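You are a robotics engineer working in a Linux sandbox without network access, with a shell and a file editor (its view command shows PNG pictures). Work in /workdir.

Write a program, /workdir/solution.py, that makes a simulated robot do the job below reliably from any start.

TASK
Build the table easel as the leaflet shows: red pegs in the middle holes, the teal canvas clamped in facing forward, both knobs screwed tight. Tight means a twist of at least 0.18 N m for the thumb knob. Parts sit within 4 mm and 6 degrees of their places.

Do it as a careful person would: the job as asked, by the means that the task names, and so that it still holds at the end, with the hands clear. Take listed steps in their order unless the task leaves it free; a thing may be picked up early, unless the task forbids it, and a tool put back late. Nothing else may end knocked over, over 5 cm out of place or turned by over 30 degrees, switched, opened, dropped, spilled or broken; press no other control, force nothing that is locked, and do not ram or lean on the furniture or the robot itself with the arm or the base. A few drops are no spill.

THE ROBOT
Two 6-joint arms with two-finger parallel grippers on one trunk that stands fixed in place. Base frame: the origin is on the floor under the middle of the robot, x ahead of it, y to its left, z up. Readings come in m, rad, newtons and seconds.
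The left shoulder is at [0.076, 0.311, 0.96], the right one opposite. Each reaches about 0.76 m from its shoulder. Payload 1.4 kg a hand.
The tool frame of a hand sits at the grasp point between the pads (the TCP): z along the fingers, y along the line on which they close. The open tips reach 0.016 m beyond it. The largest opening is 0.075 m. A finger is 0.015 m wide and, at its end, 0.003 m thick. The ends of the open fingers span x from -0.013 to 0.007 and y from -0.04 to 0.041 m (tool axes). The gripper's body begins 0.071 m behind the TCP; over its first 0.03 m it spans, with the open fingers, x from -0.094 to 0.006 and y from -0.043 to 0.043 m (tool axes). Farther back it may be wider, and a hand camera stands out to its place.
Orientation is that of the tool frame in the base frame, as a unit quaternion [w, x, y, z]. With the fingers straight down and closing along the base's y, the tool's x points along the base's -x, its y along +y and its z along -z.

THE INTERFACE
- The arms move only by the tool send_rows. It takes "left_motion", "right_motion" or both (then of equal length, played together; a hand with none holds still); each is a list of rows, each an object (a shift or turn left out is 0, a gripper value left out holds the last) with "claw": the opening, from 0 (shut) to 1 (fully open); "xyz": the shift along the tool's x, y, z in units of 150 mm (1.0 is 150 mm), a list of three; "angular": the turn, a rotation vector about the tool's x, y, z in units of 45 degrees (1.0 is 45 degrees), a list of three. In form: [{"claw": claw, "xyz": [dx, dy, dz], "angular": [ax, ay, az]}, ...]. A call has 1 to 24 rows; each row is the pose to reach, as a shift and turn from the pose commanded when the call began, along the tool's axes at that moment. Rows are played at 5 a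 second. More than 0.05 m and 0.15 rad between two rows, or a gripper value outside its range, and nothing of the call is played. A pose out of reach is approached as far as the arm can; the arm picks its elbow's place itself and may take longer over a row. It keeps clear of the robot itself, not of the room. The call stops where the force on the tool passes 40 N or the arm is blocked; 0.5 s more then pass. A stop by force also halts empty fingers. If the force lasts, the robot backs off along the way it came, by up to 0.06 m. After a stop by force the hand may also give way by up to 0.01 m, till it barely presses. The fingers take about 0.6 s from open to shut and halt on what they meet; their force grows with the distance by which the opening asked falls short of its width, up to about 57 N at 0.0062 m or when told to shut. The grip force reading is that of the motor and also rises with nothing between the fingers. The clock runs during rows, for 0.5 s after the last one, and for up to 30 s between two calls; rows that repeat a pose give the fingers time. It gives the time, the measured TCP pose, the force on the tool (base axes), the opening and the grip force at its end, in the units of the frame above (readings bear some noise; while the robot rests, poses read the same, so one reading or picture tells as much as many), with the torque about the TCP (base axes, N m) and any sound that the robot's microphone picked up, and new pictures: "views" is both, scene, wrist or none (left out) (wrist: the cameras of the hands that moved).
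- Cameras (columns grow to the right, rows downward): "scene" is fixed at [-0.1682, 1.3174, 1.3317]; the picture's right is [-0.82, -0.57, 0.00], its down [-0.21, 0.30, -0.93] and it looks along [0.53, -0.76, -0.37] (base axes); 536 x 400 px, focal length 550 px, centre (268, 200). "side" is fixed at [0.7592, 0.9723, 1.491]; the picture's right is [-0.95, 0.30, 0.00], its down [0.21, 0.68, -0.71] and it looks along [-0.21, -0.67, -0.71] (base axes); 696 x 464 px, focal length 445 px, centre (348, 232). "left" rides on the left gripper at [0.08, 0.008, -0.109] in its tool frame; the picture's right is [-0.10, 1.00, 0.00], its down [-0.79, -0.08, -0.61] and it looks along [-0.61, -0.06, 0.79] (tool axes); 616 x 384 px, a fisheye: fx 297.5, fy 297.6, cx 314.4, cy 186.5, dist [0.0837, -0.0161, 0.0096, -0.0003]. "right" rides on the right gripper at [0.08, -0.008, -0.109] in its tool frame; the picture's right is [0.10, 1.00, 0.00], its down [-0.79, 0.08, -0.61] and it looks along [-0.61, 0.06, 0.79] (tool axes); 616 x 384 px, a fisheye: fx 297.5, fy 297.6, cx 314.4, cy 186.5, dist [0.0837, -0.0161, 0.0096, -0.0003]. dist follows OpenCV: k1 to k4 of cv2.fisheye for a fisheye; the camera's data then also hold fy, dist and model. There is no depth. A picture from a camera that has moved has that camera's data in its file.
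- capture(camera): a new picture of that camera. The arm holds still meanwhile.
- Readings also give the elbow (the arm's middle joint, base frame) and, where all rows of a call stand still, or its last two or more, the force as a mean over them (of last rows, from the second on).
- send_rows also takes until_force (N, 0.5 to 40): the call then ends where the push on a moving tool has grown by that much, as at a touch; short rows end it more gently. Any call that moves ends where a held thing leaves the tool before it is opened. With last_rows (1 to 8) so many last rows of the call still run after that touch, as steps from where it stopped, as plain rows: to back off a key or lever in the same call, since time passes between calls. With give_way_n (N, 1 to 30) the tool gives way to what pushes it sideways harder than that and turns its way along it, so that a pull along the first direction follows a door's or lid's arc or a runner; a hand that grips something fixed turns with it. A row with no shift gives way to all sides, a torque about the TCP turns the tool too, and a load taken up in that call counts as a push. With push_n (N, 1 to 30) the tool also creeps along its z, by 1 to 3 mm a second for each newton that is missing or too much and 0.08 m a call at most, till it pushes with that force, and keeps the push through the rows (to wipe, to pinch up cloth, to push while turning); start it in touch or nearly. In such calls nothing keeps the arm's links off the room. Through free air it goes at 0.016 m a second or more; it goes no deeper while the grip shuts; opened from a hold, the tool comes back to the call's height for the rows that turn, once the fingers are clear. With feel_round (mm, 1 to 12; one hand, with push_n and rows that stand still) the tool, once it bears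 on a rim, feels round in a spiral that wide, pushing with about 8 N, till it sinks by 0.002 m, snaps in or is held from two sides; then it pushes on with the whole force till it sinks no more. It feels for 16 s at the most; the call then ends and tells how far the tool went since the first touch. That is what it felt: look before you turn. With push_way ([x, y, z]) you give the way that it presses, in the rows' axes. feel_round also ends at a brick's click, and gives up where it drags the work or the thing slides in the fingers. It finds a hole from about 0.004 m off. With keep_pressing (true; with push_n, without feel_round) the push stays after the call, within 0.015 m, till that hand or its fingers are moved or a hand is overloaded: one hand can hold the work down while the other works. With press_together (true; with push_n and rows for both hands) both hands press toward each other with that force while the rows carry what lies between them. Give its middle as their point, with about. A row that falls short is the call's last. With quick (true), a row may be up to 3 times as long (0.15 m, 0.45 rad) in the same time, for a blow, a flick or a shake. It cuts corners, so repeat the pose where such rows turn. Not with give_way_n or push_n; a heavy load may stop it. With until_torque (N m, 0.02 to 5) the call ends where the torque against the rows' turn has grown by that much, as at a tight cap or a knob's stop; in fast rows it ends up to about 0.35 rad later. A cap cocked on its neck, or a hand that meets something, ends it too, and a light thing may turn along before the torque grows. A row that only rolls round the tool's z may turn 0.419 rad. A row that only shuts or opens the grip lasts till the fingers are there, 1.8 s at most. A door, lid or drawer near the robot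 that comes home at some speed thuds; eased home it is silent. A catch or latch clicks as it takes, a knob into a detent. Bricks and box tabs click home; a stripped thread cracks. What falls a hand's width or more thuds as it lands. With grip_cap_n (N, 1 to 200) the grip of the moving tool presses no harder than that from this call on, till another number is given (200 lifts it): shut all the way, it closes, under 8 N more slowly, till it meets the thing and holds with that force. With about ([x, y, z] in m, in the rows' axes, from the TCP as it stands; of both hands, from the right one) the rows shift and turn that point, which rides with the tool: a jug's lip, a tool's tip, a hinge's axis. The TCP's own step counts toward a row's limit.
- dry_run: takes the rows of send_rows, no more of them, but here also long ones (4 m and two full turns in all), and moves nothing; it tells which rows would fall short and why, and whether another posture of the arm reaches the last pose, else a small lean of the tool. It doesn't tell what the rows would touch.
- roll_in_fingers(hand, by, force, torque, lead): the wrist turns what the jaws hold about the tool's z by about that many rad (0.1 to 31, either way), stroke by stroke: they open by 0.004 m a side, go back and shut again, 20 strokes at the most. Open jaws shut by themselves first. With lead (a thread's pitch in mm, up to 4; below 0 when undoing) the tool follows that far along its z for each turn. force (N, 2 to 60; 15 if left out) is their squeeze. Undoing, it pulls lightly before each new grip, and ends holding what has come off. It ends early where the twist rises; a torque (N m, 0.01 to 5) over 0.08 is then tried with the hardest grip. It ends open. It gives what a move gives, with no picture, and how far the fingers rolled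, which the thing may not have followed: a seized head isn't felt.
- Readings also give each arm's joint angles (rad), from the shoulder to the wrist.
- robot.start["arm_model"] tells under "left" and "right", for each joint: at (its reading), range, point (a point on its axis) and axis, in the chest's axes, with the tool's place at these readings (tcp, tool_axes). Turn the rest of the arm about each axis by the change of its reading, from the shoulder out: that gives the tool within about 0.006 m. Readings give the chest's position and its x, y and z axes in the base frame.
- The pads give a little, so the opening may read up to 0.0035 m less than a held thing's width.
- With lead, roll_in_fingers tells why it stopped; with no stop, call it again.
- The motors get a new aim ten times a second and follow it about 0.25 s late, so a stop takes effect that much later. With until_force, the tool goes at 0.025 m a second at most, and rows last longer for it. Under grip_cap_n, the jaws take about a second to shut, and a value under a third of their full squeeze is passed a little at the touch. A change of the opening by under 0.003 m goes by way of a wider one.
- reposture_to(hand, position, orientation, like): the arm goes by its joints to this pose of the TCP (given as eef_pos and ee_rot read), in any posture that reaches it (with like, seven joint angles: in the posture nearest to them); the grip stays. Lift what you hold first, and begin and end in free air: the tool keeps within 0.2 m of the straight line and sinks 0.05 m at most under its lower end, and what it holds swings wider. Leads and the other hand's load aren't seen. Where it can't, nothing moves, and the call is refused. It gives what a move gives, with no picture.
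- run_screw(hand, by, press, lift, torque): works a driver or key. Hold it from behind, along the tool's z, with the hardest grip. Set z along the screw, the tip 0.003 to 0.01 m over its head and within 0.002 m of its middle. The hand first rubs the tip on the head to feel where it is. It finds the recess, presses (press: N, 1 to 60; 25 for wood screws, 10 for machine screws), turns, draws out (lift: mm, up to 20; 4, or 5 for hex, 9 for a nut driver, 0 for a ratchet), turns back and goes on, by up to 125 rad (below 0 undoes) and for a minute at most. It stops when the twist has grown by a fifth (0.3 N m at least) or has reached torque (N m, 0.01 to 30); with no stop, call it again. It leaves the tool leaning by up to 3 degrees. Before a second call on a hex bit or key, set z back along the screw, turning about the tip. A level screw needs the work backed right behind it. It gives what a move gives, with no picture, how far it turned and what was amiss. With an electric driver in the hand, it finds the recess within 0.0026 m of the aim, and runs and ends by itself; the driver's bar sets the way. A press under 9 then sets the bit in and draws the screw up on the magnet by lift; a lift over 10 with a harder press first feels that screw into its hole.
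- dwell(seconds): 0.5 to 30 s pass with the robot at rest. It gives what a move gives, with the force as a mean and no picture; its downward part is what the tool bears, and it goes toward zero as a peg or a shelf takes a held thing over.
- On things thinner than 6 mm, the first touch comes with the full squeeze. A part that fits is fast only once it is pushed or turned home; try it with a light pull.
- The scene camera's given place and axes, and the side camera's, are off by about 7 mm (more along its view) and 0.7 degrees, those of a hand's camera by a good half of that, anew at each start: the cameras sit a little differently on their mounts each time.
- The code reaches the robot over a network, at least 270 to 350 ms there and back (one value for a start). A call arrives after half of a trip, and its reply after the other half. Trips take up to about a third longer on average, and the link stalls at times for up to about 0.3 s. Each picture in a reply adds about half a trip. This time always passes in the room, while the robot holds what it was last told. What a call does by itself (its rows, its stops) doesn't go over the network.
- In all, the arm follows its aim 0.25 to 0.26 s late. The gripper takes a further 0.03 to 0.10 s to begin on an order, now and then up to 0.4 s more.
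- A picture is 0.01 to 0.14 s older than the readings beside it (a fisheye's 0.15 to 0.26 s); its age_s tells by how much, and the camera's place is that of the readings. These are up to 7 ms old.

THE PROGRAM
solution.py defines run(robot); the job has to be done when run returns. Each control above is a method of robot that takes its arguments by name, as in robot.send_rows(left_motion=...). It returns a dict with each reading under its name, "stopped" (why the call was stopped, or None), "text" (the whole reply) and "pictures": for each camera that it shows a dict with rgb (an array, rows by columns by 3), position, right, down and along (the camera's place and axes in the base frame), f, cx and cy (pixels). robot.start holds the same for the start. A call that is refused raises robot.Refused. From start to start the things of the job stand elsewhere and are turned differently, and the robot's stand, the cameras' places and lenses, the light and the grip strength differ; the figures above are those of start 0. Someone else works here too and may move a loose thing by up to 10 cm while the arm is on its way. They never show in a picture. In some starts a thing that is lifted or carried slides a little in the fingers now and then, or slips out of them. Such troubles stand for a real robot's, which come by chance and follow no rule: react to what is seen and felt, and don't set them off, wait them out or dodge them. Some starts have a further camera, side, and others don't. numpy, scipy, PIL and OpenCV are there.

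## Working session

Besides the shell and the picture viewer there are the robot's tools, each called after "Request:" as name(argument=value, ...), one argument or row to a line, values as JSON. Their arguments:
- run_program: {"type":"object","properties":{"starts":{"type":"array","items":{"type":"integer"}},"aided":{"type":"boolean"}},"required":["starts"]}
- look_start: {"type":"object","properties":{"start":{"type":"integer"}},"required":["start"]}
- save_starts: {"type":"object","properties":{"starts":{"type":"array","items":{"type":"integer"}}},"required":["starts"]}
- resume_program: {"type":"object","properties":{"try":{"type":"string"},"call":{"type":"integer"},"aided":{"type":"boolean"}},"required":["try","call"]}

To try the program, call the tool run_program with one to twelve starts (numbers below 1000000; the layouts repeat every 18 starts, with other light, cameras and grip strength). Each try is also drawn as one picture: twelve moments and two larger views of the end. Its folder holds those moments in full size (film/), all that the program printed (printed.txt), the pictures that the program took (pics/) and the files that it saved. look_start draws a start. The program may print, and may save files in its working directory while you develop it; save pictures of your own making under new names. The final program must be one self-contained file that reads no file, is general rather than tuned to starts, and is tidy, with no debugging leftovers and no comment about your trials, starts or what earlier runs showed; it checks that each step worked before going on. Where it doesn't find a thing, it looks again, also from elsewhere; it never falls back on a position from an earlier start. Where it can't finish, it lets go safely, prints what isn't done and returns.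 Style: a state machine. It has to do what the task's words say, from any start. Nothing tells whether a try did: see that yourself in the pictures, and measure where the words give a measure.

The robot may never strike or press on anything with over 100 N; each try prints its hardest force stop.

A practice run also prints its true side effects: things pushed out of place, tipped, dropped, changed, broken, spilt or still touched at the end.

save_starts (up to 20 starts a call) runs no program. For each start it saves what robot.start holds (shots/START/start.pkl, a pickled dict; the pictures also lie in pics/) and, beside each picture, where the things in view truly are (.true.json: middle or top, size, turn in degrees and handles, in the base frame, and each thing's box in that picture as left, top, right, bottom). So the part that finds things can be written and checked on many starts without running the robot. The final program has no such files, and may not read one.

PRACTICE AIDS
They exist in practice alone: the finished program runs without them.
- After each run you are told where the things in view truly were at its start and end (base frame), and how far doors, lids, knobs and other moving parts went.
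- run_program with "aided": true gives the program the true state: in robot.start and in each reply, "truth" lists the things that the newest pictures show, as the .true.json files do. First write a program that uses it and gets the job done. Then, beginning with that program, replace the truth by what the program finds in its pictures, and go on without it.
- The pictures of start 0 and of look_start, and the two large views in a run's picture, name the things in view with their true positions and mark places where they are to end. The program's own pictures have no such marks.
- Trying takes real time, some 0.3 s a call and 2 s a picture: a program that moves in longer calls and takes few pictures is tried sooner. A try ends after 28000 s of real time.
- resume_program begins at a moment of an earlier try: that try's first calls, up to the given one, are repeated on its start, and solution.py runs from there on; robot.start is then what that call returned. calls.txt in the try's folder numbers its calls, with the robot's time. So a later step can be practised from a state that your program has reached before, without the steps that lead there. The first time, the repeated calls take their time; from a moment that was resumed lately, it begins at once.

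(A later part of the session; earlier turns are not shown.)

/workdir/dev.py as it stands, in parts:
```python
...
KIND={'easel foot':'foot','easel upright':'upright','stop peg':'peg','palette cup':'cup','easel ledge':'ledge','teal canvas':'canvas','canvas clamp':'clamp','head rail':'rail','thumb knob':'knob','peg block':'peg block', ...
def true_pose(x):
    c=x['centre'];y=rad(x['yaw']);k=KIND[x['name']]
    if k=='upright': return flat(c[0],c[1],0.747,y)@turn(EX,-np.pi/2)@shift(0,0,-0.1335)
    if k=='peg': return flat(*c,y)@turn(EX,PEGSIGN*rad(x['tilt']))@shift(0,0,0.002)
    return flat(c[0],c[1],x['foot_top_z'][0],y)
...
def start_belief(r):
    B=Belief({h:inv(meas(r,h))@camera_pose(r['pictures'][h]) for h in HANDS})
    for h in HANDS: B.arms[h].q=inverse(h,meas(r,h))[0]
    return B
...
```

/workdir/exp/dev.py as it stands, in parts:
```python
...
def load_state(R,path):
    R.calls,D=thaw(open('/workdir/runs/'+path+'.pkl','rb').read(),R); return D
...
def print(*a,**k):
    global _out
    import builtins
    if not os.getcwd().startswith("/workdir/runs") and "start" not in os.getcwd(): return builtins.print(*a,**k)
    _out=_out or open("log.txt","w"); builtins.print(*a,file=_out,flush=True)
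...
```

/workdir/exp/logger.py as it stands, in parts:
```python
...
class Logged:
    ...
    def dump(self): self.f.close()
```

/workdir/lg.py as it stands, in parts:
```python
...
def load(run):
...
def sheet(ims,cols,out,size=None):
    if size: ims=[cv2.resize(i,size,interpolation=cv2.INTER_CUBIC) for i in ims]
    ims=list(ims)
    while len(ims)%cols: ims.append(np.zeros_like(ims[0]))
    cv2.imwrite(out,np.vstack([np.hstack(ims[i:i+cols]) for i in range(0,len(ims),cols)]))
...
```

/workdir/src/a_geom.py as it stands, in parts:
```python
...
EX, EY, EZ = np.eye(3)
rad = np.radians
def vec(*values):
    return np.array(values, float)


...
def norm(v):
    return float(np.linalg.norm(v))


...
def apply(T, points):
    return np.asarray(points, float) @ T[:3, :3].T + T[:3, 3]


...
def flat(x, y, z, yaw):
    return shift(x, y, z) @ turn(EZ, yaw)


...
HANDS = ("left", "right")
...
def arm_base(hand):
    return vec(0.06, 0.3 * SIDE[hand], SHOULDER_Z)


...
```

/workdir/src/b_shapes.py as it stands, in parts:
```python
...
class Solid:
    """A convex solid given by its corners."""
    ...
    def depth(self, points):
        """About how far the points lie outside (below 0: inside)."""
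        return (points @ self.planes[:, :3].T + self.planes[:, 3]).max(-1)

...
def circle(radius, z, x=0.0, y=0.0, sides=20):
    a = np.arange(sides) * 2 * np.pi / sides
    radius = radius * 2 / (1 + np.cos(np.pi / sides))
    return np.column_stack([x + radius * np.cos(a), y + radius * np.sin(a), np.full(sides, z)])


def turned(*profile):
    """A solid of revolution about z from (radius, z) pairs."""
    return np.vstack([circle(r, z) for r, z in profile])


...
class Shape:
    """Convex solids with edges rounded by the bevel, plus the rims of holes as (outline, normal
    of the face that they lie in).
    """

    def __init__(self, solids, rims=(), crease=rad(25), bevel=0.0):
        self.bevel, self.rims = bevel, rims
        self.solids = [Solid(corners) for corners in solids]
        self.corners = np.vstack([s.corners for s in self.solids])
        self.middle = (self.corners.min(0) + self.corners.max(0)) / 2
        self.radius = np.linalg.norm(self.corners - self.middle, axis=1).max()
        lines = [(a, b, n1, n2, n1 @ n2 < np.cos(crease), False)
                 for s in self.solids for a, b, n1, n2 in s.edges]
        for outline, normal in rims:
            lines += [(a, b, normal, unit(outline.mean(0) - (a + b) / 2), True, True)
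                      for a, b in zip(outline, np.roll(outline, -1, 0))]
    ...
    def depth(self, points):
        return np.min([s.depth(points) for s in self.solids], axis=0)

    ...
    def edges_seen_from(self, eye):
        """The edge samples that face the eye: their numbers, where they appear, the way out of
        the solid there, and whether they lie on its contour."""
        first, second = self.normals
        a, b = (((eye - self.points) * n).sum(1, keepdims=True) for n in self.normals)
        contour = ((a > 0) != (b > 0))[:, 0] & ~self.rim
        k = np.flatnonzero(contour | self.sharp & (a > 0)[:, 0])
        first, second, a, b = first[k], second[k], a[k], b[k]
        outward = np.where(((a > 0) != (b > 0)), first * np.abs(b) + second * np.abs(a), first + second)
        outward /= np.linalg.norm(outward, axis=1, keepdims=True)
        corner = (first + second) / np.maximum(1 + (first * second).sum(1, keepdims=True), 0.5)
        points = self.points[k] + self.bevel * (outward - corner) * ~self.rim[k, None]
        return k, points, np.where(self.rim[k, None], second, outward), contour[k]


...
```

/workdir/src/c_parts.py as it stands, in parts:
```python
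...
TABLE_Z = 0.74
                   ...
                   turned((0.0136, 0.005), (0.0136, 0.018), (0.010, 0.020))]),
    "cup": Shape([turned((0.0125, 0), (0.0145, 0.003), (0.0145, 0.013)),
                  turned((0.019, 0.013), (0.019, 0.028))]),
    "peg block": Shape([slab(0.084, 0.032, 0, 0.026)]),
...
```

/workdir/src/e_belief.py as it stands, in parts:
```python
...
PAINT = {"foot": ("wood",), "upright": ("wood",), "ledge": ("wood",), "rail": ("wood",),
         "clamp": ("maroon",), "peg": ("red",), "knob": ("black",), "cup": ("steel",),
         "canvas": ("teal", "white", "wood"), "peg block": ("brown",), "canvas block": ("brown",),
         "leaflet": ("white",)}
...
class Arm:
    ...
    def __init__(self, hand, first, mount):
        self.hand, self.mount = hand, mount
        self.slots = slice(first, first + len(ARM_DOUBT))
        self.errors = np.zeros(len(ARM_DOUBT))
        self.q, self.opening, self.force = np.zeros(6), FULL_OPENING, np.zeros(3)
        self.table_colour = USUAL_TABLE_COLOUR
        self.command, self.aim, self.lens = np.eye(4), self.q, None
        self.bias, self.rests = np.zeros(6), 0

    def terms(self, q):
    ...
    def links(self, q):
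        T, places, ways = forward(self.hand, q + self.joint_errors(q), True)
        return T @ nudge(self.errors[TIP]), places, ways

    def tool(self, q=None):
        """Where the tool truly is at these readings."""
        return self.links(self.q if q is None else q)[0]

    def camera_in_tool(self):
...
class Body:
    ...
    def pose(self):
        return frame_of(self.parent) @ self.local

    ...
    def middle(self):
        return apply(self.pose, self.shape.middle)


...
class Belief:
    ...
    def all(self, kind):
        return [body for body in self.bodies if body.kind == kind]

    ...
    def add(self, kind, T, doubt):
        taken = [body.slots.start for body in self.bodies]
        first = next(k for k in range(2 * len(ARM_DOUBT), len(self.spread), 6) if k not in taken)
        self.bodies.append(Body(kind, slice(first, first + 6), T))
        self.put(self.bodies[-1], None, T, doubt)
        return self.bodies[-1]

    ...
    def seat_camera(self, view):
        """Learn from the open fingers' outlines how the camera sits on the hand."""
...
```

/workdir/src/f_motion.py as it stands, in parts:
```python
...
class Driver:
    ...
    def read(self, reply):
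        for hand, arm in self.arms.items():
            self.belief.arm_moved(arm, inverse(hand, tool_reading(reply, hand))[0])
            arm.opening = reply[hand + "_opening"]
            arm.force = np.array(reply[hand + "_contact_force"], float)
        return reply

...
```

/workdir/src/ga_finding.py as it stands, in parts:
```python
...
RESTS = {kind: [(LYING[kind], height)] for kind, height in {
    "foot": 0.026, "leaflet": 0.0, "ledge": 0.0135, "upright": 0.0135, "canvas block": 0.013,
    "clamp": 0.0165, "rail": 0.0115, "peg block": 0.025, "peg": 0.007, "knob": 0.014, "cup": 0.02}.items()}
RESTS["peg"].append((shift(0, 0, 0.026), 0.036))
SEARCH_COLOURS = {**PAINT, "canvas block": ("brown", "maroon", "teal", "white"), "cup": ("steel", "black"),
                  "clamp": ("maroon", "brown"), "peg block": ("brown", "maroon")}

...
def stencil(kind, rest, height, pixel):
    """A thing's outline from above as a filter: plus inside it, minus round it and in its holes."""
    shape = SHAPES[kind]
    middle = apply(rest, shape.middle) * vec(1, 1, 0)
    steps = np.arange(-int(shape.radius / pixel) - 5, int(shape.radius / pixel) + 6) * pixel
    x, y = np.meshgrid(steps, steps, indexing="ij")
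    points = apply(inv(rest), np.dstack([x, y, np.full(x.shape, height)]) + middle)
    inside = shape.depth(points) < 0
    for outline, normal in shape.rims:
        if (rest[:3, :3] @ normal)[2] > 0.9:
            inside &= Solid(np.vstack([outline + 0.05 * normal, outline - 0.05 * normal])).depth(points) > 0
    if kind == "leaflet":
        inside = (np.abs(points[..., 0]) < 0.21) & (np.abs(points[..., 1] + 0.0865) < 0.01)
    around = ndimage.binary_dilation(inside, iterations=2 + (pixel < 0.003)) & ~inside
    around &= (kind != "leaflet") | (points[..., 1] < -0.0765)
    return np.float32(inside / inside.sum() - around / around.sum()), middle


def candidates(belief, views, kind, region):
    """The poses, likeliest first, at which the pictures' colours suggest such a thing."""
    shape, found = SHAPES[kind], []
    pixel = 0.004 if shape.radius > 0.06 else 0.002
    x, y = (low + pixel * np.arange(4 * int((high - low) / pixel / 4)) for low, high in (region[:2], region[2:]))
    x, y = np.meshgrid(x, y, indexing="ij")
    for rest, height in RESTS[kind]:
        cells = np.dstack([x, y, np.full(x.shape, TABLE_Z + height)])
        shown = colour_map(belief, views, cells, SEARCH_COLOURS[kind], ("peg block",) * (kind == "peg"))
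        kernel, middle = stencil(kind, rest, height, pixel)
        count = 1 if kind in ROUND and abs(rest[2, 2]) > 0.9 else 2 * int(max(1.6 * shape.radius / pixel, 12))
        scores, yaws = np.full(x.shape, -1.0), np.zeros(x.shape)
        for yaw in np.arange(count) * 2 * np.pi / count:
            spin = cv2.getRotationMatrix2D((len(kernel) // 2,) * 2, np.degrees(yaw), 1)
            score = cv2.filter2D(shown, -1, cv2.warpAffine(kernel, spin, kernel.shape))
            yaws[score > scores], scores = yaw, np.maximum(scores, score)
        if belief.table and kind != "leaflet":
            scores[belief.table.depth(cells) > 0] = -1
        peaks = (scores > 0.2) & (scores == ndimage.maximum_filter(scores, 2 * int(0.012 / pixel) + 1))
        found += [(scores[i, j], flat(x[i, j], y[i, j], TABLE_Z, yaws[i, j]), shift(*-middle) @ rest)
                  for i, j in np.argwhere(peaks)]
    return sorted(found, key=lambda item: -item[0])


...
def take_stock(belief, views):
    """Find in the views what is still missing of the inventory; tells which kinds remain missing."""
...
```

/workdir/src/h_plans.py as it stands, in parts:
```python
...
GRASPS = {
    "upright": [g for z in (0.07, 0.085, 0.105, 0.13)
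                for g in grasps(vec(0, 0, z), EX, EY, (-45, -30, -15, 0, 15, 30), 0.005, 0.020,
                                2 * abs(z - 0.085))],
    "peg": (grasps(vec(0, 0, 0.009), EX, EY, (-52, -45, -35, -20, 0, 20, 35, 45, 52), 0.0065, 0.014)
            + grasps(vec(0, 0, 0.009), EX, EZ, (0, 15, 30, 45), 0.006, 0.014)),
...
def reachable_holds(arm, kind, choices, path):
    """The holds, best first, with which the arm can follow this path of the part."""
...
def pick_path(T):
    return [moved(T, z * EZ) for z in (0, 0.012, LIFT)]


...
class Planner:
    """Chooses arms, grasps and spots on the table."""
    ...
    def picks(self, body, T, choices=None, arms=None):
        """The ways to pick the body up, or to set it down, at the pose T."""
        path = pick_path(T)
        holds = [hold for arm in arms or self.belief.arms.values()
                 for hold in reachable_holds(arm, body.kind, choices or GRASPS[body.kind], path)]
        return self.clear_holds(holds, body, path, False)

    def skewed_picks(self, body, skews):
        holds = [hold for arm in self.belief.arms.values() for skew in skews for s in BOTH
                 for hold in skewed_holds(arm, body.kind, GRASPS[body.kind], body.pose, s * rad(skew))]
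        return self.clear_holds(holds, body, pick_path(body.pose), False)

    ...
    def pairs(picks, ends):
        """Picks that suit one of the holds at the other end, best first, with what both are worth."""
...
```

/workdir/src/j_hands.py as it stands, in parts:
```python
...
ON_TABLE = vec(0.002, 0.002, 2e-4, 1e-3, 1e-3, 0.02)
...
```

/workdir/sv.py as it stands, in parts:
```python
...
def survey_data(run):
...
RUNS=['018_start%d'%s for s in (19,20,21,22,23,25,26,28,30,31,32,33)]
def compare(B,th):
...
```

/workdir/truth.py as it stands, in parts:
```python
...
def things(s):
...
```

View /workdir/tmp/a.png

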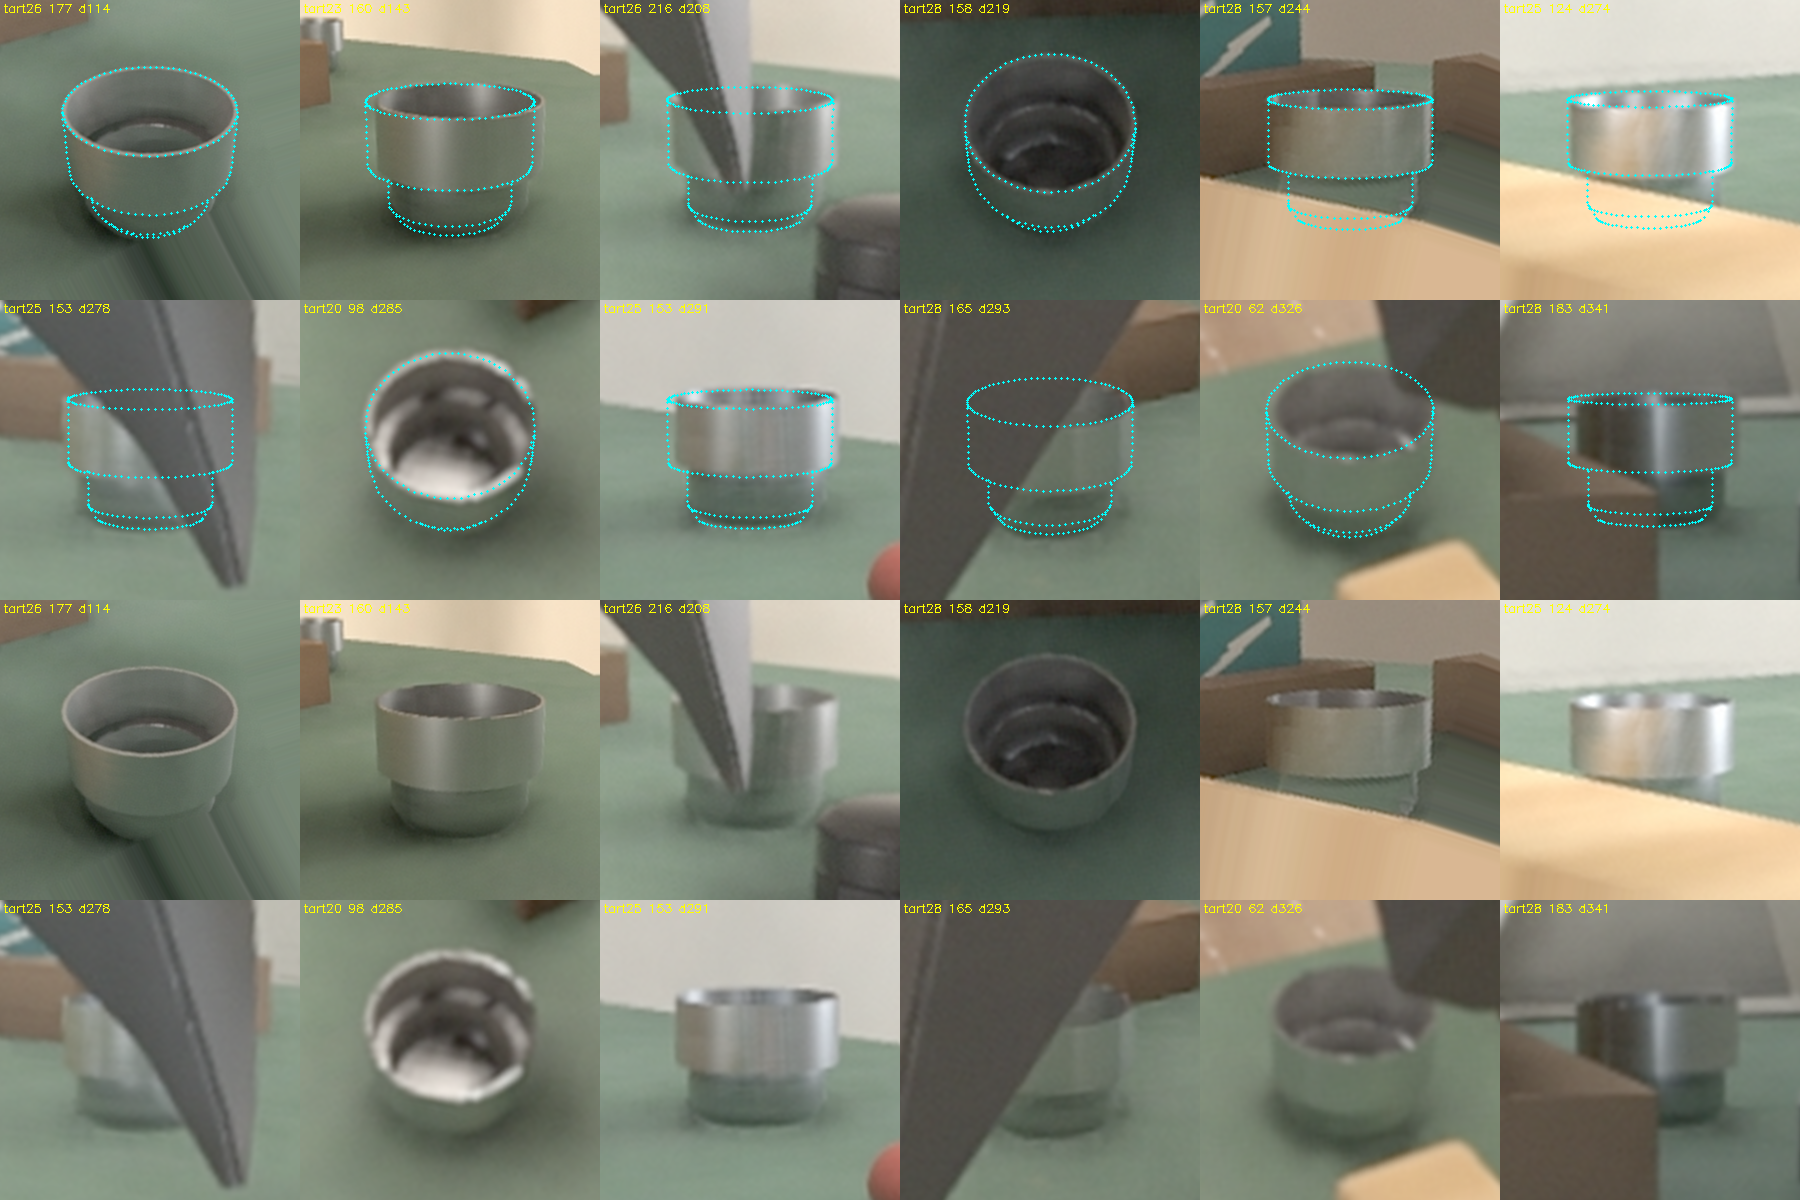

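```bash
cd /workdir; export OMP_NUM_THREADS=1 OPENBLAS_NUM_THREADS=1; python3 - <<'E'
def sub(f,*pairs):
    s=open(f).read()
    for a,b in zip(pairs[::2],pairs[1::2]):
        assert a in s,(f,a); s=s.replace(a,b)
    open(f,'w').write(s)
open('/workdir/ed.py','w').write('''def sub(f,*pairs):
    f='/workdir/'+f; s=open(f).read()
    for a,b in zip(pairs[::2],pairs[1::2]):
        assert a in s,(f,a); s=s.replace(a,b)
    open(f,'w').write(s)
''')
sub('src/b_shapes.py','''    """Convex solids with edges rounded by the bevel, plus the rims of holes as (outline, normal
    of the face that they lie in).
    """

    def __init__(self, solids, rims=(), crease=rad(25), bevel=0.0):
        self.bevel, self.rims = bevel, rims
''','''    """Convex solids, plus the rims of holes as (outline, normal of the face that they lie in).
    Edges below the level plain_above do not show in pictures."""

    def __init__(self, solids, rims=(), crease=rad(25), plain_above=-1.0):
        self.rims, self.plain_above = rims, plain_above
''','''        k = np.flatnonzero(contour | self.sharp & (a > 0)[:, 0])
''','''        k = np.flatnonzero((contour | self.sharp & (a > 0)[:, 0]) & (self.points[:, 2] > self.plain_above))
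''','''        corner = (first + second) / np.maximum(1 + (first * second).sum(1, keepdims=True), 0.5)
        points = self.points[k] + self.bevel * (outward - corner) * ~self.rim[k, None]
        return k, points, np.where''','''        return k, self.points[k], np.where''')
sub('src/c_parts.py','''    "cup": Shape([turned((0.0125, 0), (0.0145, 0.003), (0.0145, 0.013)),
                  turned((0.019, 0.013), (0.019, 0.028))]),''','''    "cup": Shape([turned((0.0135, 0), (0.0157, 0.003), (0.0157, 0.013)),
                  turned((0.019, 0.013), (0.019, 0.028))], plain_above=0.02),''')
sub('src/e_belief.py','"cup": ("steel",)','"cup": ("steel", "black")')
sub('src/ga_finding.py','"canvas block": 0.013,','"canvas block": 0.0,',
'''SEARCH_COLOURS = {**PAINT, "canvas block": ("brown", "maroon", "teal", "white"), "cup": ("steel", "black"),
                  "clamp": ("maroon", "brown"), "peg block": ("brown", "maroon")}''',
'''SEARCH_COLOURS = {**PAINT, **dict.fromkeys(("canvas block", "peg block", "clamp"), ("brown", "maroon"))}''',
'''    if kind == "leaflet":
        inside = (np.abs(points[..., 0]) < 0.21) & (np.abs(points[..., 1] + 0.0865) < 0.01)
    around = ndimage.binary_dilation(inside, iterations=2 + (pixel < 0.003)) & ~inside
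    around &= (kind != "leaflet") | (points[..., 1] < -0.0765)
''','''    front = points[..., 1] < shape.corners[:, 1].min() + (0.02 if height == 0 else 1)
    if height == 0:
        inside = front & (np.abs(points - shape.middle) < shape.half)[..., :2].all(-1)
    away = ndimage.distance_transform_edt(~ndimage.binary_fill_holes(inside)) * pixel
    around = ~inside & front & (away < 0.013) & ((away == 0) | (away > 0.0045))
''','''    """A thing's outline from above as a filter: plus inside it, minus round it and in its holes."""''',
'''    """A thing's outline from above as a filter: plus inside it, minus round it and in its holes.
    At height 0, only the front edge of its base is meant."""''')
E
cat > t.py <<'E'
exec(open("sv.py").read())
for run in ['018_start'+a for a in sys.argv[1:]] or RUNS:
    B,V,th,st=survey_data(run); t=time.process_time()
    for v in V[:2]: B.seat_camera(v)
    m=take_stock(B,V)
    print('##',run,m,'%.0f s'%(time.process_time()-t),compare(B,th),flush=True)
E
python3 t.py 19 20 21 22 23 25 > tmp/o1.txt & python3 t.py 26 28 30 31 32 33 > tmp/o2.txt; wait; grep -h '##' tmp/o1.txt tmp/o2.txt; tail -62 tmp/o2.txt
```

```text
## 018_start19 [] 48 s foo 0/0 upr 1/0 peg 3/1 cup 2/0 upr 1/0 peg 4/1 cup 5/0 led 1/1 can 4/0 cla 4/0 rai 3/0 kno 2/0 kno 4/0 peg 4/180 <<<< can 3/0 lea 3/2
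## 018_start20 [] 47 s foo 0/0 upr 1/0 peg 4/0 cup 2/0 upr 2/0 peg 5/0 cup 6/0 led 1/0 can 4/0 cla 2/0 rai 4/0 kno 5/0 kno 5/0 can 4/0 peg 5/180 <<<< lea 4/2
## 018_start21 [] 47 s foo 0/0 upr 3/0 peg 5/1 cup 9/0 upr 3/0 peg 6/1 cup 5/0 led 4/0 can 3/1 cla 2/0 rai 5/0 kno 4/0 kno 5/0 peg 5/180 <<<< can 1/1 lea 3/2
## 018_start22 [] 38 s foo 0/0 upr 1/0 peg 2/2 cup 6/0 upr 1/0 cup 2/0 led 1/0 can 2/0 cla 1/0 rai 3/0 kno 2/0 kno 3/0 peg 4/0 can 2/0 peg 4/0 lea 4/2
## 018_start23 [] 38 s foo 0/0 upr 0/1 peg 3/0 cup 5/0 upr 1/0 peg 6/1 cup 6/0 led 0/1 can 3/0 cla 3/1 rai 5/0 kno 3/0 kno 5/0 peg 5/180 <<<< can 3/0 lea 4/2
## 018_start25 [] 43 s foo 0/0 upr 1/0 peg 5/2 cup 5/0 upr 2/0 peg 5/1 cup 8/0 led 3/0 can 1/1 cla 2/1 rai 2/0 kno 2/0 kno 3/0 peg 4/179 <<<< can 2/1 lea 2/2
## 018_start26 [] 45 s foo 0/0 upr 3/0 peg 2/0 cup 7/0 upr 3/0 peg 3/1 cup 3/0 led 4/0 can 1/0 cla 3/0 rai 2/0 kno 3/0 kno 3/0 peg 2/180 <<<< can 2/0 lea 2/2
## 018_start28 [] 47 s foo 0/0 upr 1/1 peg 5/0 cup 6/0 upr 2/0 peg 6/1 cup 3/0 led 2/1 can 4/0 cla 4/1 rai 7/1 kno 4/0 kno 5/0 can 4/0 peg 6/180 <<<< lea 5/2
## 018_start30 [] 45 s foo 0/0 upr 1/0 peg 3/0 cup 7/0 upr 1/0 peg 5/1 cup 4/0 led 2/0 can 3/0 cla 2/0 rai 3/0 kno 2/0 kno 4/0 peg 4/180 <<<< can 3/0 lea 3/2
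## 018_start31 [] 40 s foo 0/0 upr 2/0 peg 2/2 cup 5/0 upr 2/1 peg 3/0 cup 3/0 led 3/1 can 2/0 cla 2/1 rai 2/0 kno 4/0 kno 3/0 peg 3/180 <<<< can 1/0 lea 2/2
## 018_start32 [] 41 s foo 0/0 upr 4/0 peg 4/1 cup 5/0 upr 5/0 peg 5/0 cup 6/0 led 6/1 can 2/0 cla 1/0 rai 3/0 kno 4/0 kno 2/0 peg 4/0 can 2/0 lea 3/2
## 018_start33 [] 46 s foo 0/0 upr 1/0 peg 4/4 cup 3/0 upr 1/1 peg 3/1 cup 2/0 led 3/1 can 5/0 cla 2/0 rai 2/0 kno 3/0 kno 3/0 peg 4/180 <<<< can 4/0 lea 3/2
   cand knob 0.85 0.80 74 [ 408.0 -124.0  740.0] 0.0
   cand knob 0.84 0.88 62 [ 594.0  -12.0  740.0] 0.0
   cand knob 0.85 0.80 74 [ 408.0 -124.0  740.0] 0.0
   cand cup 0.78 0.87 32 [ 614.0  -80.0  740.0] 0.0
   cand cup 0.75 0.91 52 [ 392.0 -184.0  740.0] 0.0
   cand cup 0.78 0.87 32 [ 614.0  -80.0  740.0] 0.0
## 018_start32 [] 41 s foo 0/0 upr 4/0 peg 4/1 cup 5/0 upr 5/0 peg 5/0 cup 6/0 led 6/1 can 2/0 cla 1/0 rai 3/0 kno 4/0 kno 2/0 peg 4/0 can 2/0 lea 3/2
   cand foot 0.67 0.91 162 [ 524.0  204.0  740.0] -6.0
   cand foot 0.67 0.43 184 [ 524.0  204.0  740.0] 174.0
   cand foot 0.48 0.42 187 [ 520.0  168.0  740.0] 174.0
   cand foot 0.48 0.90 164 [ 520.0  168.0  740.0] -6.0
0.92/163 0.91/170 0.90/151 0.87/158 0.59/141 0.88/61 0.88/100 0.38/98 0.90/114 0.92/43 0.89/56 0.87/74 0.58/70 0.87/86    cand leaflet 0.75 0.28 249 [ 924.0  408.2  740.0] 0.0
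   cand leaflet 0.62 0.74 243 [ 820.2  519.6  740.0] -91.0
   cand leaflet 0.62 0.36 320 [ 528.2 -539.6  740.0] -89.0
   cand leaflet 0.60 0.15 271 [ 536.2  848.4  740.0] -89.0
   cand ledge 0.55 0.79 350 [ 560.0  568.0  740.0] 17.0
   cand ledge 0.55 0.70 367 [ 560.0  568.0  740.0] -163.0
   cand ledge 0.44 0.17 442 [ 696.0   92.0  740.0] -112.0
   cand ledge 0.44 0.20 480 [ 696.0   92.0  740.0] 68.0
   cand ledge 0.43 0.44 382 [ 524.0  556.0  740.0] 17.0
   cand ledge 0.43 0.46 395 [ 524.0  556.0  740.0] -163.0
   cand ledge 0.42 0.20 499 [ 680.0  100.0  740.0] 68.0
   cand ledge 0.42 0.16 459 [ 680.0  100.0  740.0] -112.0
   cand upright 0.68 0.75 294 [ 645.4  460.0  747.0] -92.0
   cand upright 0.68 0.69 299 [ 378.6  468.0  747.0] 88.0
   cand upright 0.68 0.93 270 [ 415.0  471.9  747.0] 85.0
   cand upright 0.68 0.70 261 [ 681.0  448.1  747.0] -95.0
   cand upright 0.67 0.68 302 [ 617.0  391.9  747.0] -85.0
   cand upright 0.67 0.63 331 [ 351.0  368.1  747.0] 95.0
   cand upright 0.66 0.87 281 [ 383.0  372.1  747.0] 95.0
   cand upright 0.66 0.66 271 [ 649.0  395.9  747.0] -85.0
   cand upright 0.67 0.68 302 [ 617.0  391.9  747.0] -85.0
   cand upright 0.67 0.67 322 [ 351.0  368.1  747.0] 95.0
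   cand upright 0.66 0.87 282 [ 383.0  372.1  747.0] 95.0
   cand upright 0.66 0.65 271 [ 649.0  395.9  747.0] -85.0
   cand upright 0.51 0.50 345 [ 645.0  -48.1  747.0] -85.0
   cand upright 0.51 0.49 353 [ 379.0  -71.9  747.0] 95.0
   cand upright 0.51 0.53 297 [ 665.4  -56.0  747.0] -88.0
   cand upright 0.51 0.56 313 [ 398.6  -64.0  747.0] 92.0
   cand clamp 0.71 0.88 299 [ 536.0   24.0  740.0] 19.0
   cand clamp 0.71 0.65 295 [ 536.0   24.0  740.0] -161.0
   cand clamp 0.53 0.25 242 [ 692.0  116.0  740.0] 68.0
   cand clamp 0.53 0.24 240 [ 692.0  116.0  740.0] -112.0
   cand clamp 0.53 0.28 252 [ 676.0   76.0  740.0] 68.0
   cand clamp 0.53 0.29 249 [ 676.0   76.0  740.0] -112.0
   cand canvas block 0.84 0.57 233 [ 708.0   88.0  740.0] -112.0
   teal 0.32455587
   teal 0.0
   cand rail 0.80 0.95 214 [ 504.0  -60.0  740.0] -174.0
   cand peg block 0.60 0.85 142 [ 606.0 -212.0  740.0] 73.0
   cand peg 0.80 0.72 48 [ 630.0  -74.0  747.0] 180.0
   cand peg 0.80 0.43 48 [ 630.0  -78.0  747.0] -0.0
   cand peg 0.76 0.82 44 [ 594.0 -176.0  766.0] 0.0
   cand peg 0.81 0.74 47 [ 630.0  -74.0  747.0] 180.0
   cand peg 0.81 0.42 48 [ 630.0  -78.0  747.0] -0.0
   cand knob 0.81 0.84 54 [ 672.0  -56.0  740.0] 0.0
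   cand knob 0.81 0.79 77 [ 400.0  -48.0  740.0] 0.0
   cand knob 0.81 0.79 77 [ 398.0  -48.0  740.0] 0.0
   cand cup 0.77 0.88 49 [ 480.0 -128.0  740.0] 0.0
   cand cup 0.74 0.92 53 [ 434.0 -208.0  740.0] 0.0
   cand cup 0.77 0.87 49 [ 480.0 -128.0  740.0] 0.0
## 018_start33 [] 46 s foo 0/0 upr 1/0 peg 4/4 cup 3/0 upr 1/1 peg 3/1 cup 2/0 led 3/1 can 5/0 cla 2/0 rai 2/0 kno 3/0 kno 3/0 peg 4/180 <<<< can 4/0 lea 3/2
```

```bash
cd /workdir; export OMP_NUM_THREADS=1 OPENBLAS_NUM_THREADS=1; python3 - <<'E'
from ed import sub
sub('src/ga_finding.py','''    middle = apply(rest, shape.middle) * vec(1, 1, 0)
    steps = np.arange(-int(shape.radius / pixel) - 5, int(shape.radius / pixel) + 6) * pixel
''','''    middle = apply(rest, shape.middle - (height == 0) * (shape.half[1] - 0.01) * EY) * vec(1, 1, 0)
    count = int(norm((rest[:2, :3] @ shape.half)) / pixel) + 7
    steps = np.arange(-count, count + 1) * pixel
''','''        if belief.table and kind != "leaflet":
            scores[belief.table.depth(cells) > 0] = -1
''','''        if belief.table:
            scores[belief.table.depth(cells) > -0.005] = -1
''')
E
grep -h 'cand ledge\|##' tmp/o1.txt tmp/o2.txt | awk '{ if ($1=="##") {print ""; n=0} else if (n++<2) printf "%s %s | ", $3,$4}'; grep -h 'cand canvas\|teal' tmp/o1.txt tmp/o2.txt | cut -c1-40 | paste -sd' ' | fold -w 200; cat > t2.py <<'E'
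exec(open("sv.py").read())
import cProfile,pstats
B,V,th,st=survey_data('018_start33')
for v in V[:2]: B.seat_camera(v)
print_=print; print=lambda *a,**k:None
cProfile.run('take_stock(B,V)','tmp/prof'); pstats.Stats('tmp/prof').sort_stats('cumtime').print_stats(28); print_(compare(B,th))
E
python3 t2.py | cut -c1-150 | tail -34
```

```text
0.71 0.96 | 0.71 0.85 | 
0.75 0.93 | 0.75 0.83 | 
0.60 0.95 | 0.60 0.84 | 
0.67 0.93 | 0.67 0.83 | 
0.71 0.94 | 0.71 0.84 | 
0.68 0.94 | 0.68 0.85 | 
0.69 0.96 | 0.69 0.85 | 
0.67 0.94 | 0.67 0.87 | 
0.68 0.95 | 0.68 0.86 | 
0.73 0.91 | 0.73 0.78 | 
0.58 0.92 | 0.58 0.84 | 
0.55 0.79 | 0.55 0.70 | 
   cand canvas block 0.88 0.68 198 [ 668    teal 0.37210676    teal 0.0    cand canvas block 0.81 0.66 194 [ 684    cand canvas block 0.66 0.18 207 [ 664    teal 0.3407973    teal 0.0    cand canvas b
lock 0.88 0.63 247 [ 672    teal 0.3222558    teal 0.0    cand canvas block 0.87 0.64 266 [ 644    cand canvas block 0.65 0.39 271 [ 624    teal 0.38281292    teal 0.0    cand canvas block 0.85 0.67 2
11 [ 672    teal 0.32117632    teal 0.0    cand canvas block 0.89 0.63 204 [ 764    teal 0.35416785    teal 0.0    cand canvas block 0.87 0.63 288 [ 564    cand canvas block 0.68 0.33 291 [ 536    tea
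l 0.3399297    teal 0.0    cand canvas block 0.86 0.66 270 [ 620    cand canvas block 0.66 0.51 266 [ 600    teal 0.3544052    teal 0.0    cand canvas block 0.89 0.66 190 [ 740    teal 0.36956453    t
eal 0.0    cand canvas block 0.87 0.72 198 [ 616    cand canvas block 0.66 0.24 225 [ 592    teal 0.34766272    teal 0.0    cand canvas block 0.85 0.66 209 [ 748    teal 0.37518296    teal 0.0    cand
 canvas block 0.84 0.57 233 [ 708    teal 0.32455587    teal 0.0
   List reduced from 358 to 28 due to restriction <28>

   ncalls  tottime  percall  cumtime  percall filename:lineno(function)
        1    0.000    0.000   50.173   50.173 {built-in method builtins.exec}
        1    0.000    0.000   50.173   50.173 <string>:1(<module>)
        1    0.000    0.000   50.173   50.173 /workdir/src/ga_finding.py:169(take_stock)
       15    0.005    0.000   37.521    2.501 /workdir/src/ga_finding.py:113(find)
       29    1.337    0.046   28.893    0.996 /workdir/src/ga_finding.py:66(candidates)
     2712   18.097    0.007   18.097    0.007 {filter2D}
      370    0.057    0.000   13.457    0.036 /workdir/src/e_belief.py:203(fit)
        1    0.001    0.001   12.415   12.415 /workdir/src/ga_finding.py:140(find_first_foot)
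      370    0.115    0.000   10.062    0.027 /workdir/src/d_vision.py:192(__init__)
       16    0.003    0.000    8.213    0.513 /workdir/src/ga_finding.py:129(settle_on)
     1209    0.618    0.001    7.154    0.006 /workdir/src/d_vision.py:123(__init__)
       33    0.247    0.007    7.149    0.217 /workdir/src/ga_finding.py:28(colour_map)
       51    0.002    0.000    7.077    0.139 /workdir/src/ga_finding.py:105(support)
63242/38555    0.091    0.000    6.758    0.000 {built-in method builtins.sorted}
       48    0.000    0.000    6.704    0.140 /workdir/src/ga_finding.py:96(best_views)
      633    0.018    0.000    6.699    0.011 /workdir/src/ga_finding.py:98(lines)
     4180    0.085    0.000    6.478    0.002 /workdir/src/e_belief.py:75(links)
     3810    0.010    0.000    5.930    0.002 /workdir/src/e_belief.py:79(tool)
     4550    0.054    0.000    5.043    0.001 /workdir/src/e_belief.py:68(terms)
     4550    0.552    0.000    4.900    0.001 /workdir/src/e_belief.py:45(gravity_torques)
     4180    0.027    0.000    4.785    0.001 /workdir/src/e_belief.py:71(joint_errors)
   113592    3.988    0.000    3.988    0.000 {method 'reduce' of 'numpy.ufunc' objects}
     1256    0.022    0.000    3.878    0.003 /workdir/src/d_vision.py:57(hands)
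     2418    0.689    0.000    3.570    0.001 /workdir/src/d_vision.py:103(hidden)
      531    0.018    0.000    3.182    0.006 /workdir/src/d_vision.py:150(search)
     1003    0.012    0.000    3.173    0.003 /workdir/src/e_belief.py:199(scenery)
      531    0.505    0.001    3.164    0.006 /workdir/src/d_vision.py:70(edge_peaks)
      798    1.513    0.002    2.907    0.004 /workdir/src/d_vision.py:62(likeness)


foo 0/0 upr 1/0 peg 4/4 cup 3/0 upr 1/1 peg 3/1 cup 2/0 led 3/1 can 4/0 cla 2/0 rai 2/0 kno 3/0 kno 3/0 peg 4/0 can 3/0 lea 3/2
```

```bash
cd /workdir; export OMP_NUM_THREADS=1 OPENBLAS_NUM_THREADS=1; python3 - <<'E'
from ed import sub
sub('src/ga_finding.py','''    x, y = (low + pixel * np.arange(4 * int((high - low) / pixel / 4)) for low, high in (region[:2], region[2:]))
''','''    x, y = (np.arange(4 * int((high - low) / pixel / 4)) * pixel + low for low, high in (region[:2], region[2:]))
''')
sub('src/e_belief.py','''        return self.links(self.q if q is None else q)[0]
''','''        q = self.q if q is None else q
        key = q.tobytes() + self.errors.tobytes()
        if key not in self.recent:
            self.recent = {**dict(list(self.recent.items())[-20:]), key: self.links(q)[0]}
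        return self.recent[key]
''','''        self.bias, self.rests = np.zeros(6), 0
''','''        self.bias, self.rests, self.recent = np.zeros(6), 0, {}
''')
E
cat > mk_layouts.py <<'E'
exec(open("sv.py").read())
import pickle
out={}
for run in RUNS:
    s=int(run[9:]); th=survey_data(run)[2]
    class R_: pass
    out[s%18]=(th,load_state(R_(),run+'/ck_cal').belief.table.corners)
for s in range(18):
    if s not in out: out[s]=(things(s),None)
pickle.dump(out,open('tmp/layouts.pkl','wb'))
for s in range(18):
    th,tb=out[s]; print(s,len(th),[(np.array(x['centre'])*1e3,x['yaw']) for x in th if 'leaf' in x['name'] or 'foot' in x['name']], None if tb is None else (tb.min(0)[:2]*1e3,tb.max(0)[:2]*1e3))
E
python3 mk_layouts.py
```

```text
0 15 [(array([ 528.0,  221.0,  769.0]), -94.0)] None
1 16 [(array([ 544.0,  160.0,  769.0]), 94.0), (array([ 774.0,  465.0,  873.0]), -90.0)] (array([ 295.0, -435.0]), array([ 880.0,  760.0]))
2 16 [(array([ 575.0,  154.0,  769.0]), -88.0), (array([ 801.0,  394.0,  873.0]), -92.0)] (array([ 340.0, -430.0]), array([ 925.0,  765.0]))
3 16 [(array([ 511.0,  277.0,  769.0]), -89.0), (array([ 753.0,  533.0,  873.0]), -88.0)] (array([ 290.0, -340.0]), array([ 885.0,  870.0]))
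4 16 [(array([ 361.0,  294.0,  769.0]), -89.0), (array([ 643.0,  530.0,  873.0]), -91.0)] (array([ 200.0, -340.0]), array([ 785.0,  865.0]))
5 16 [(array([ 511.0,  158.0,  769.0]), -88.0), (array([ 759.0,  442.0,  873.0]), -86.0)] (array([ 295.0, -435.0]), array([ 880.0,  765.0]))
6 15 [(array([ 475.0,  273.0,  769.0]), -80.0)] None
7 16 [(array([ 551.0,  231.0,  769.0]), -88.0), (array([ 804.0,  480.0,  873.0]), -90.0)] (array([ 335.0, -385.0]), array([ 930.0,  815.0]))
8 16 [(array([ 422.0,  328.0,  769.0]), -110.0), (array([ 698.0,  605.0,  873.0]), -88.0)] (array([ 245.0, -295.0]), array([ 830.0,  915.0]))
9 13 [(array([ 531.0,  166.0,  769.0]), -81.0)] None
10 16 [(array([ 529.0,  320.0,  769.0]), -100.0), (array([ 765.0,  612.0,  873.0]), -89.0)] (array([ 295.0, -295.0]), array([ 880.0,  915.0]))
11 15 [(array([ 522.0,  256.0,  769.0]), -174.0)] None
12 16 [(array([ 534.0,  143.0,  769.0]), -98.0), (array([ 768.0,  396.0,  873.0]), -89.0)] (array([ 295.0, -485.0]), array([ 875.0,  715.0]))
13 16 [(array([ 505.0,  132.0,  769.0]), -75.0), (array([ 763.0,  435.0,  873.0]), -90.0)] (array([ 290.0, -485.0]), array([ 880.0,  720.0]))
14 16 [(array([ 538.0,  236.0,  769.0]), -178.0), (array([ 806.0,  467.0,  873.0]), -94.0)] (array([ 335.0, -385.0]), array([ 930.0,  825.0]))
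15 16 [(array([ 511.0,  217.0,  769.0]), -5.0), (array([ 824.0,  515.0,  873.0]), -90.0)] (array([ 335.0, -385.0]), array([ 925.0,  815.0]))
16 14 [(array([ 499.0,  296.0,  769.0]), 94.0)] None
17 15 [(array([ 502.0,  199.0,  769.0]), -86.0)] None
```

```bash
cd /workdir; export OMP_NUM_THREADS=1 OPENBLAS_NUM_THREADS=1; cat >> sv.py <<'E'
import pickle
def layout(s,B):
    th,tb=pickle.load(open('/workdir/tmp/layouts.pkl','rb'))[s]
    for x in th: B.add(KIND[x['name']],true_pose(x),ON_TABLE)
    if tb is None:
        tb=pickle.load(open('/workdir/tmp/layouts.pkl','rb'))[1][1]; led=B.all('ledge')[0].middle
        dx=min(apply(b.pose,b.shape.corners)[:,0].min() for b in B.bodies)-0.05-0.295; dx=np.clip(dx,-0.1,0.04); dy=B.all('foot')[0].pose[1,3]-0.16
        tb=tb+vec(dx,dy,0); B.add('leaflet',flat(0.77+dx,0.45+dy,TABLE_Z,-np.pi/2),ON_TABLE)
    B.table=Solid(tb); return B
def blank():
    return start_belief(pickle.load(open('/workdir/shots/0/start.pkl','rb')))
def plan_view(B,marks=(),px=500):
    im=np.full((int(0.85*px),int(1.5*px),3),255,np.uint8); f=lambda P:np.round(np.c_[(0.95-P[:,1])*px,(0.98-P[:,0])*px]).astype(np.int32)
    cv2.fillConvexPoly(im,cv2.convexHull(f(B.table.corners)),(200,230,200))
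    col={'peg':(0,0,255),'knob':(0,0,0),'cup':(150,150,150),'canvas':(150,150,0),'clamp':(60,60,140),'leaflet':(220,220,220),'peg block':(40,80,120),'canvas block':(40,80,120)}
    for b in sorted(B.bodies,key=lambda b:b.middle[2]):
        for s in b.shape.solids: cv2.fillConvexPoly(im,cv2.convexHull(f(apply(b.pose,s.corners))),col.get(b.kind,(80,170,230)))
    for h in HANDS: cv2.circle(im,tuple(f(arm_base(h)[None])[0].tolist()),int(0.69*px),(255,0,0),1)
    for b,t in marks: p=tuple(f(b.middle[None])[0].tolist()); cv2.circle(im,p,16,(255,0,255),2); cv2.putText(im,t,(p[0]+16,p[1]),0,0.5,(255,0,255))
    return im
E
cat > t.py <<'E'
exec(open("sv.py").read())
ims=[]
for s in range(18):
    B=layout(s,blank()); P=Planner(B); allb=list(B.bodies); marks=[]; txt=''
    for k in ['upright','peg','ledge','canvas','clamp','rail','knob','cup']:
        for b in sorted(B.all(k),key=lambda b:b.middle[0]):
            K=P.picks(b,b.pose)
            if not K or K[0].worth<0.25:
                S=P.skewed_picks(b,(8,16,24,32)) if k not in('knob','cup') else []
                rr=[h for a in B.arms.values() for h in reachable_holds(a,k,GRASPS[k],pick_path(b.pose))]
                txt+=' | %s r=%.0f pick %s skew %s reach %d'%(k,min(norm((b.middle-arm_base(h))[:2]) for h in HANDS)*1e3,K and '%.2f'%K[0].worth,S and '%.2f@%d'%(S[0].worth,np.degrees(S[0].skew)),len(rr))
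                if k!='canvas' or not S: marks.append((b,'s' if S else 'weak' if K else 'none'))
            B.bodies.remove(b)
    B.bodies=allb; print(s,txt)
    if marks: im=plan_view(B,marks); cv2.putText(im,str(s),(5,25),0,0.9,(0,0,0),2); ims.append(im)
sheet(ims,3,'tmp/a.png')
E
python3 t.py
```

```text
0  | peg r=726 pick [] skew [] reach 22 | canvas r=667 pick [] skew 0.64@-24 reach 0 | knob r=717 pick [] skew [] reach 0
1  | canvas r=631 pick [] skew 0.85@8 reach 2
2  | canvas r=647 pick [] skew 0.64@-24 reach 0 | knob r=699 pick [] skew [] reach 2
3  | canvas r=657 pick [] skew 0.87@-8 reach 3
4  | canvas r=594 pick [] skew 0.76@-16 reach 0
5 
6  | knob r=661 pick [] skew [] reach 8
7  | peg r=665 pick [] skew [] reach 65 | canvas r=731 pick [] skew [] reach 0
8  | peg r=613 pick [] skew [] reach 105
9  | knob r=719 pick [] skew [] reach 0
10 
11  | peg r=620 pick [] skew [] reach 67 | canvas r=631 pick [] skew 0.82@-8 reach 3 | rail r=704 pick [] skew [] reach 0
12  | canvas r=718 pick [] skew 0.72@-16 reach 0
13  | peg r=678 pick [] skew [] reach 50 | canvas r=584 pick [] skew 0.75@-16 reach 4 | clamp r=696 pick [] skew [] reach 0
14  | canvas r=721 pick [] skew [] reach 0
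15  | peg r=613 pick [] skew 0.54@-32 reach 138
16  | knob r=717 pick [] skew [] reach 0
17  | cup r=692 pick [] skew [] reach 7
```

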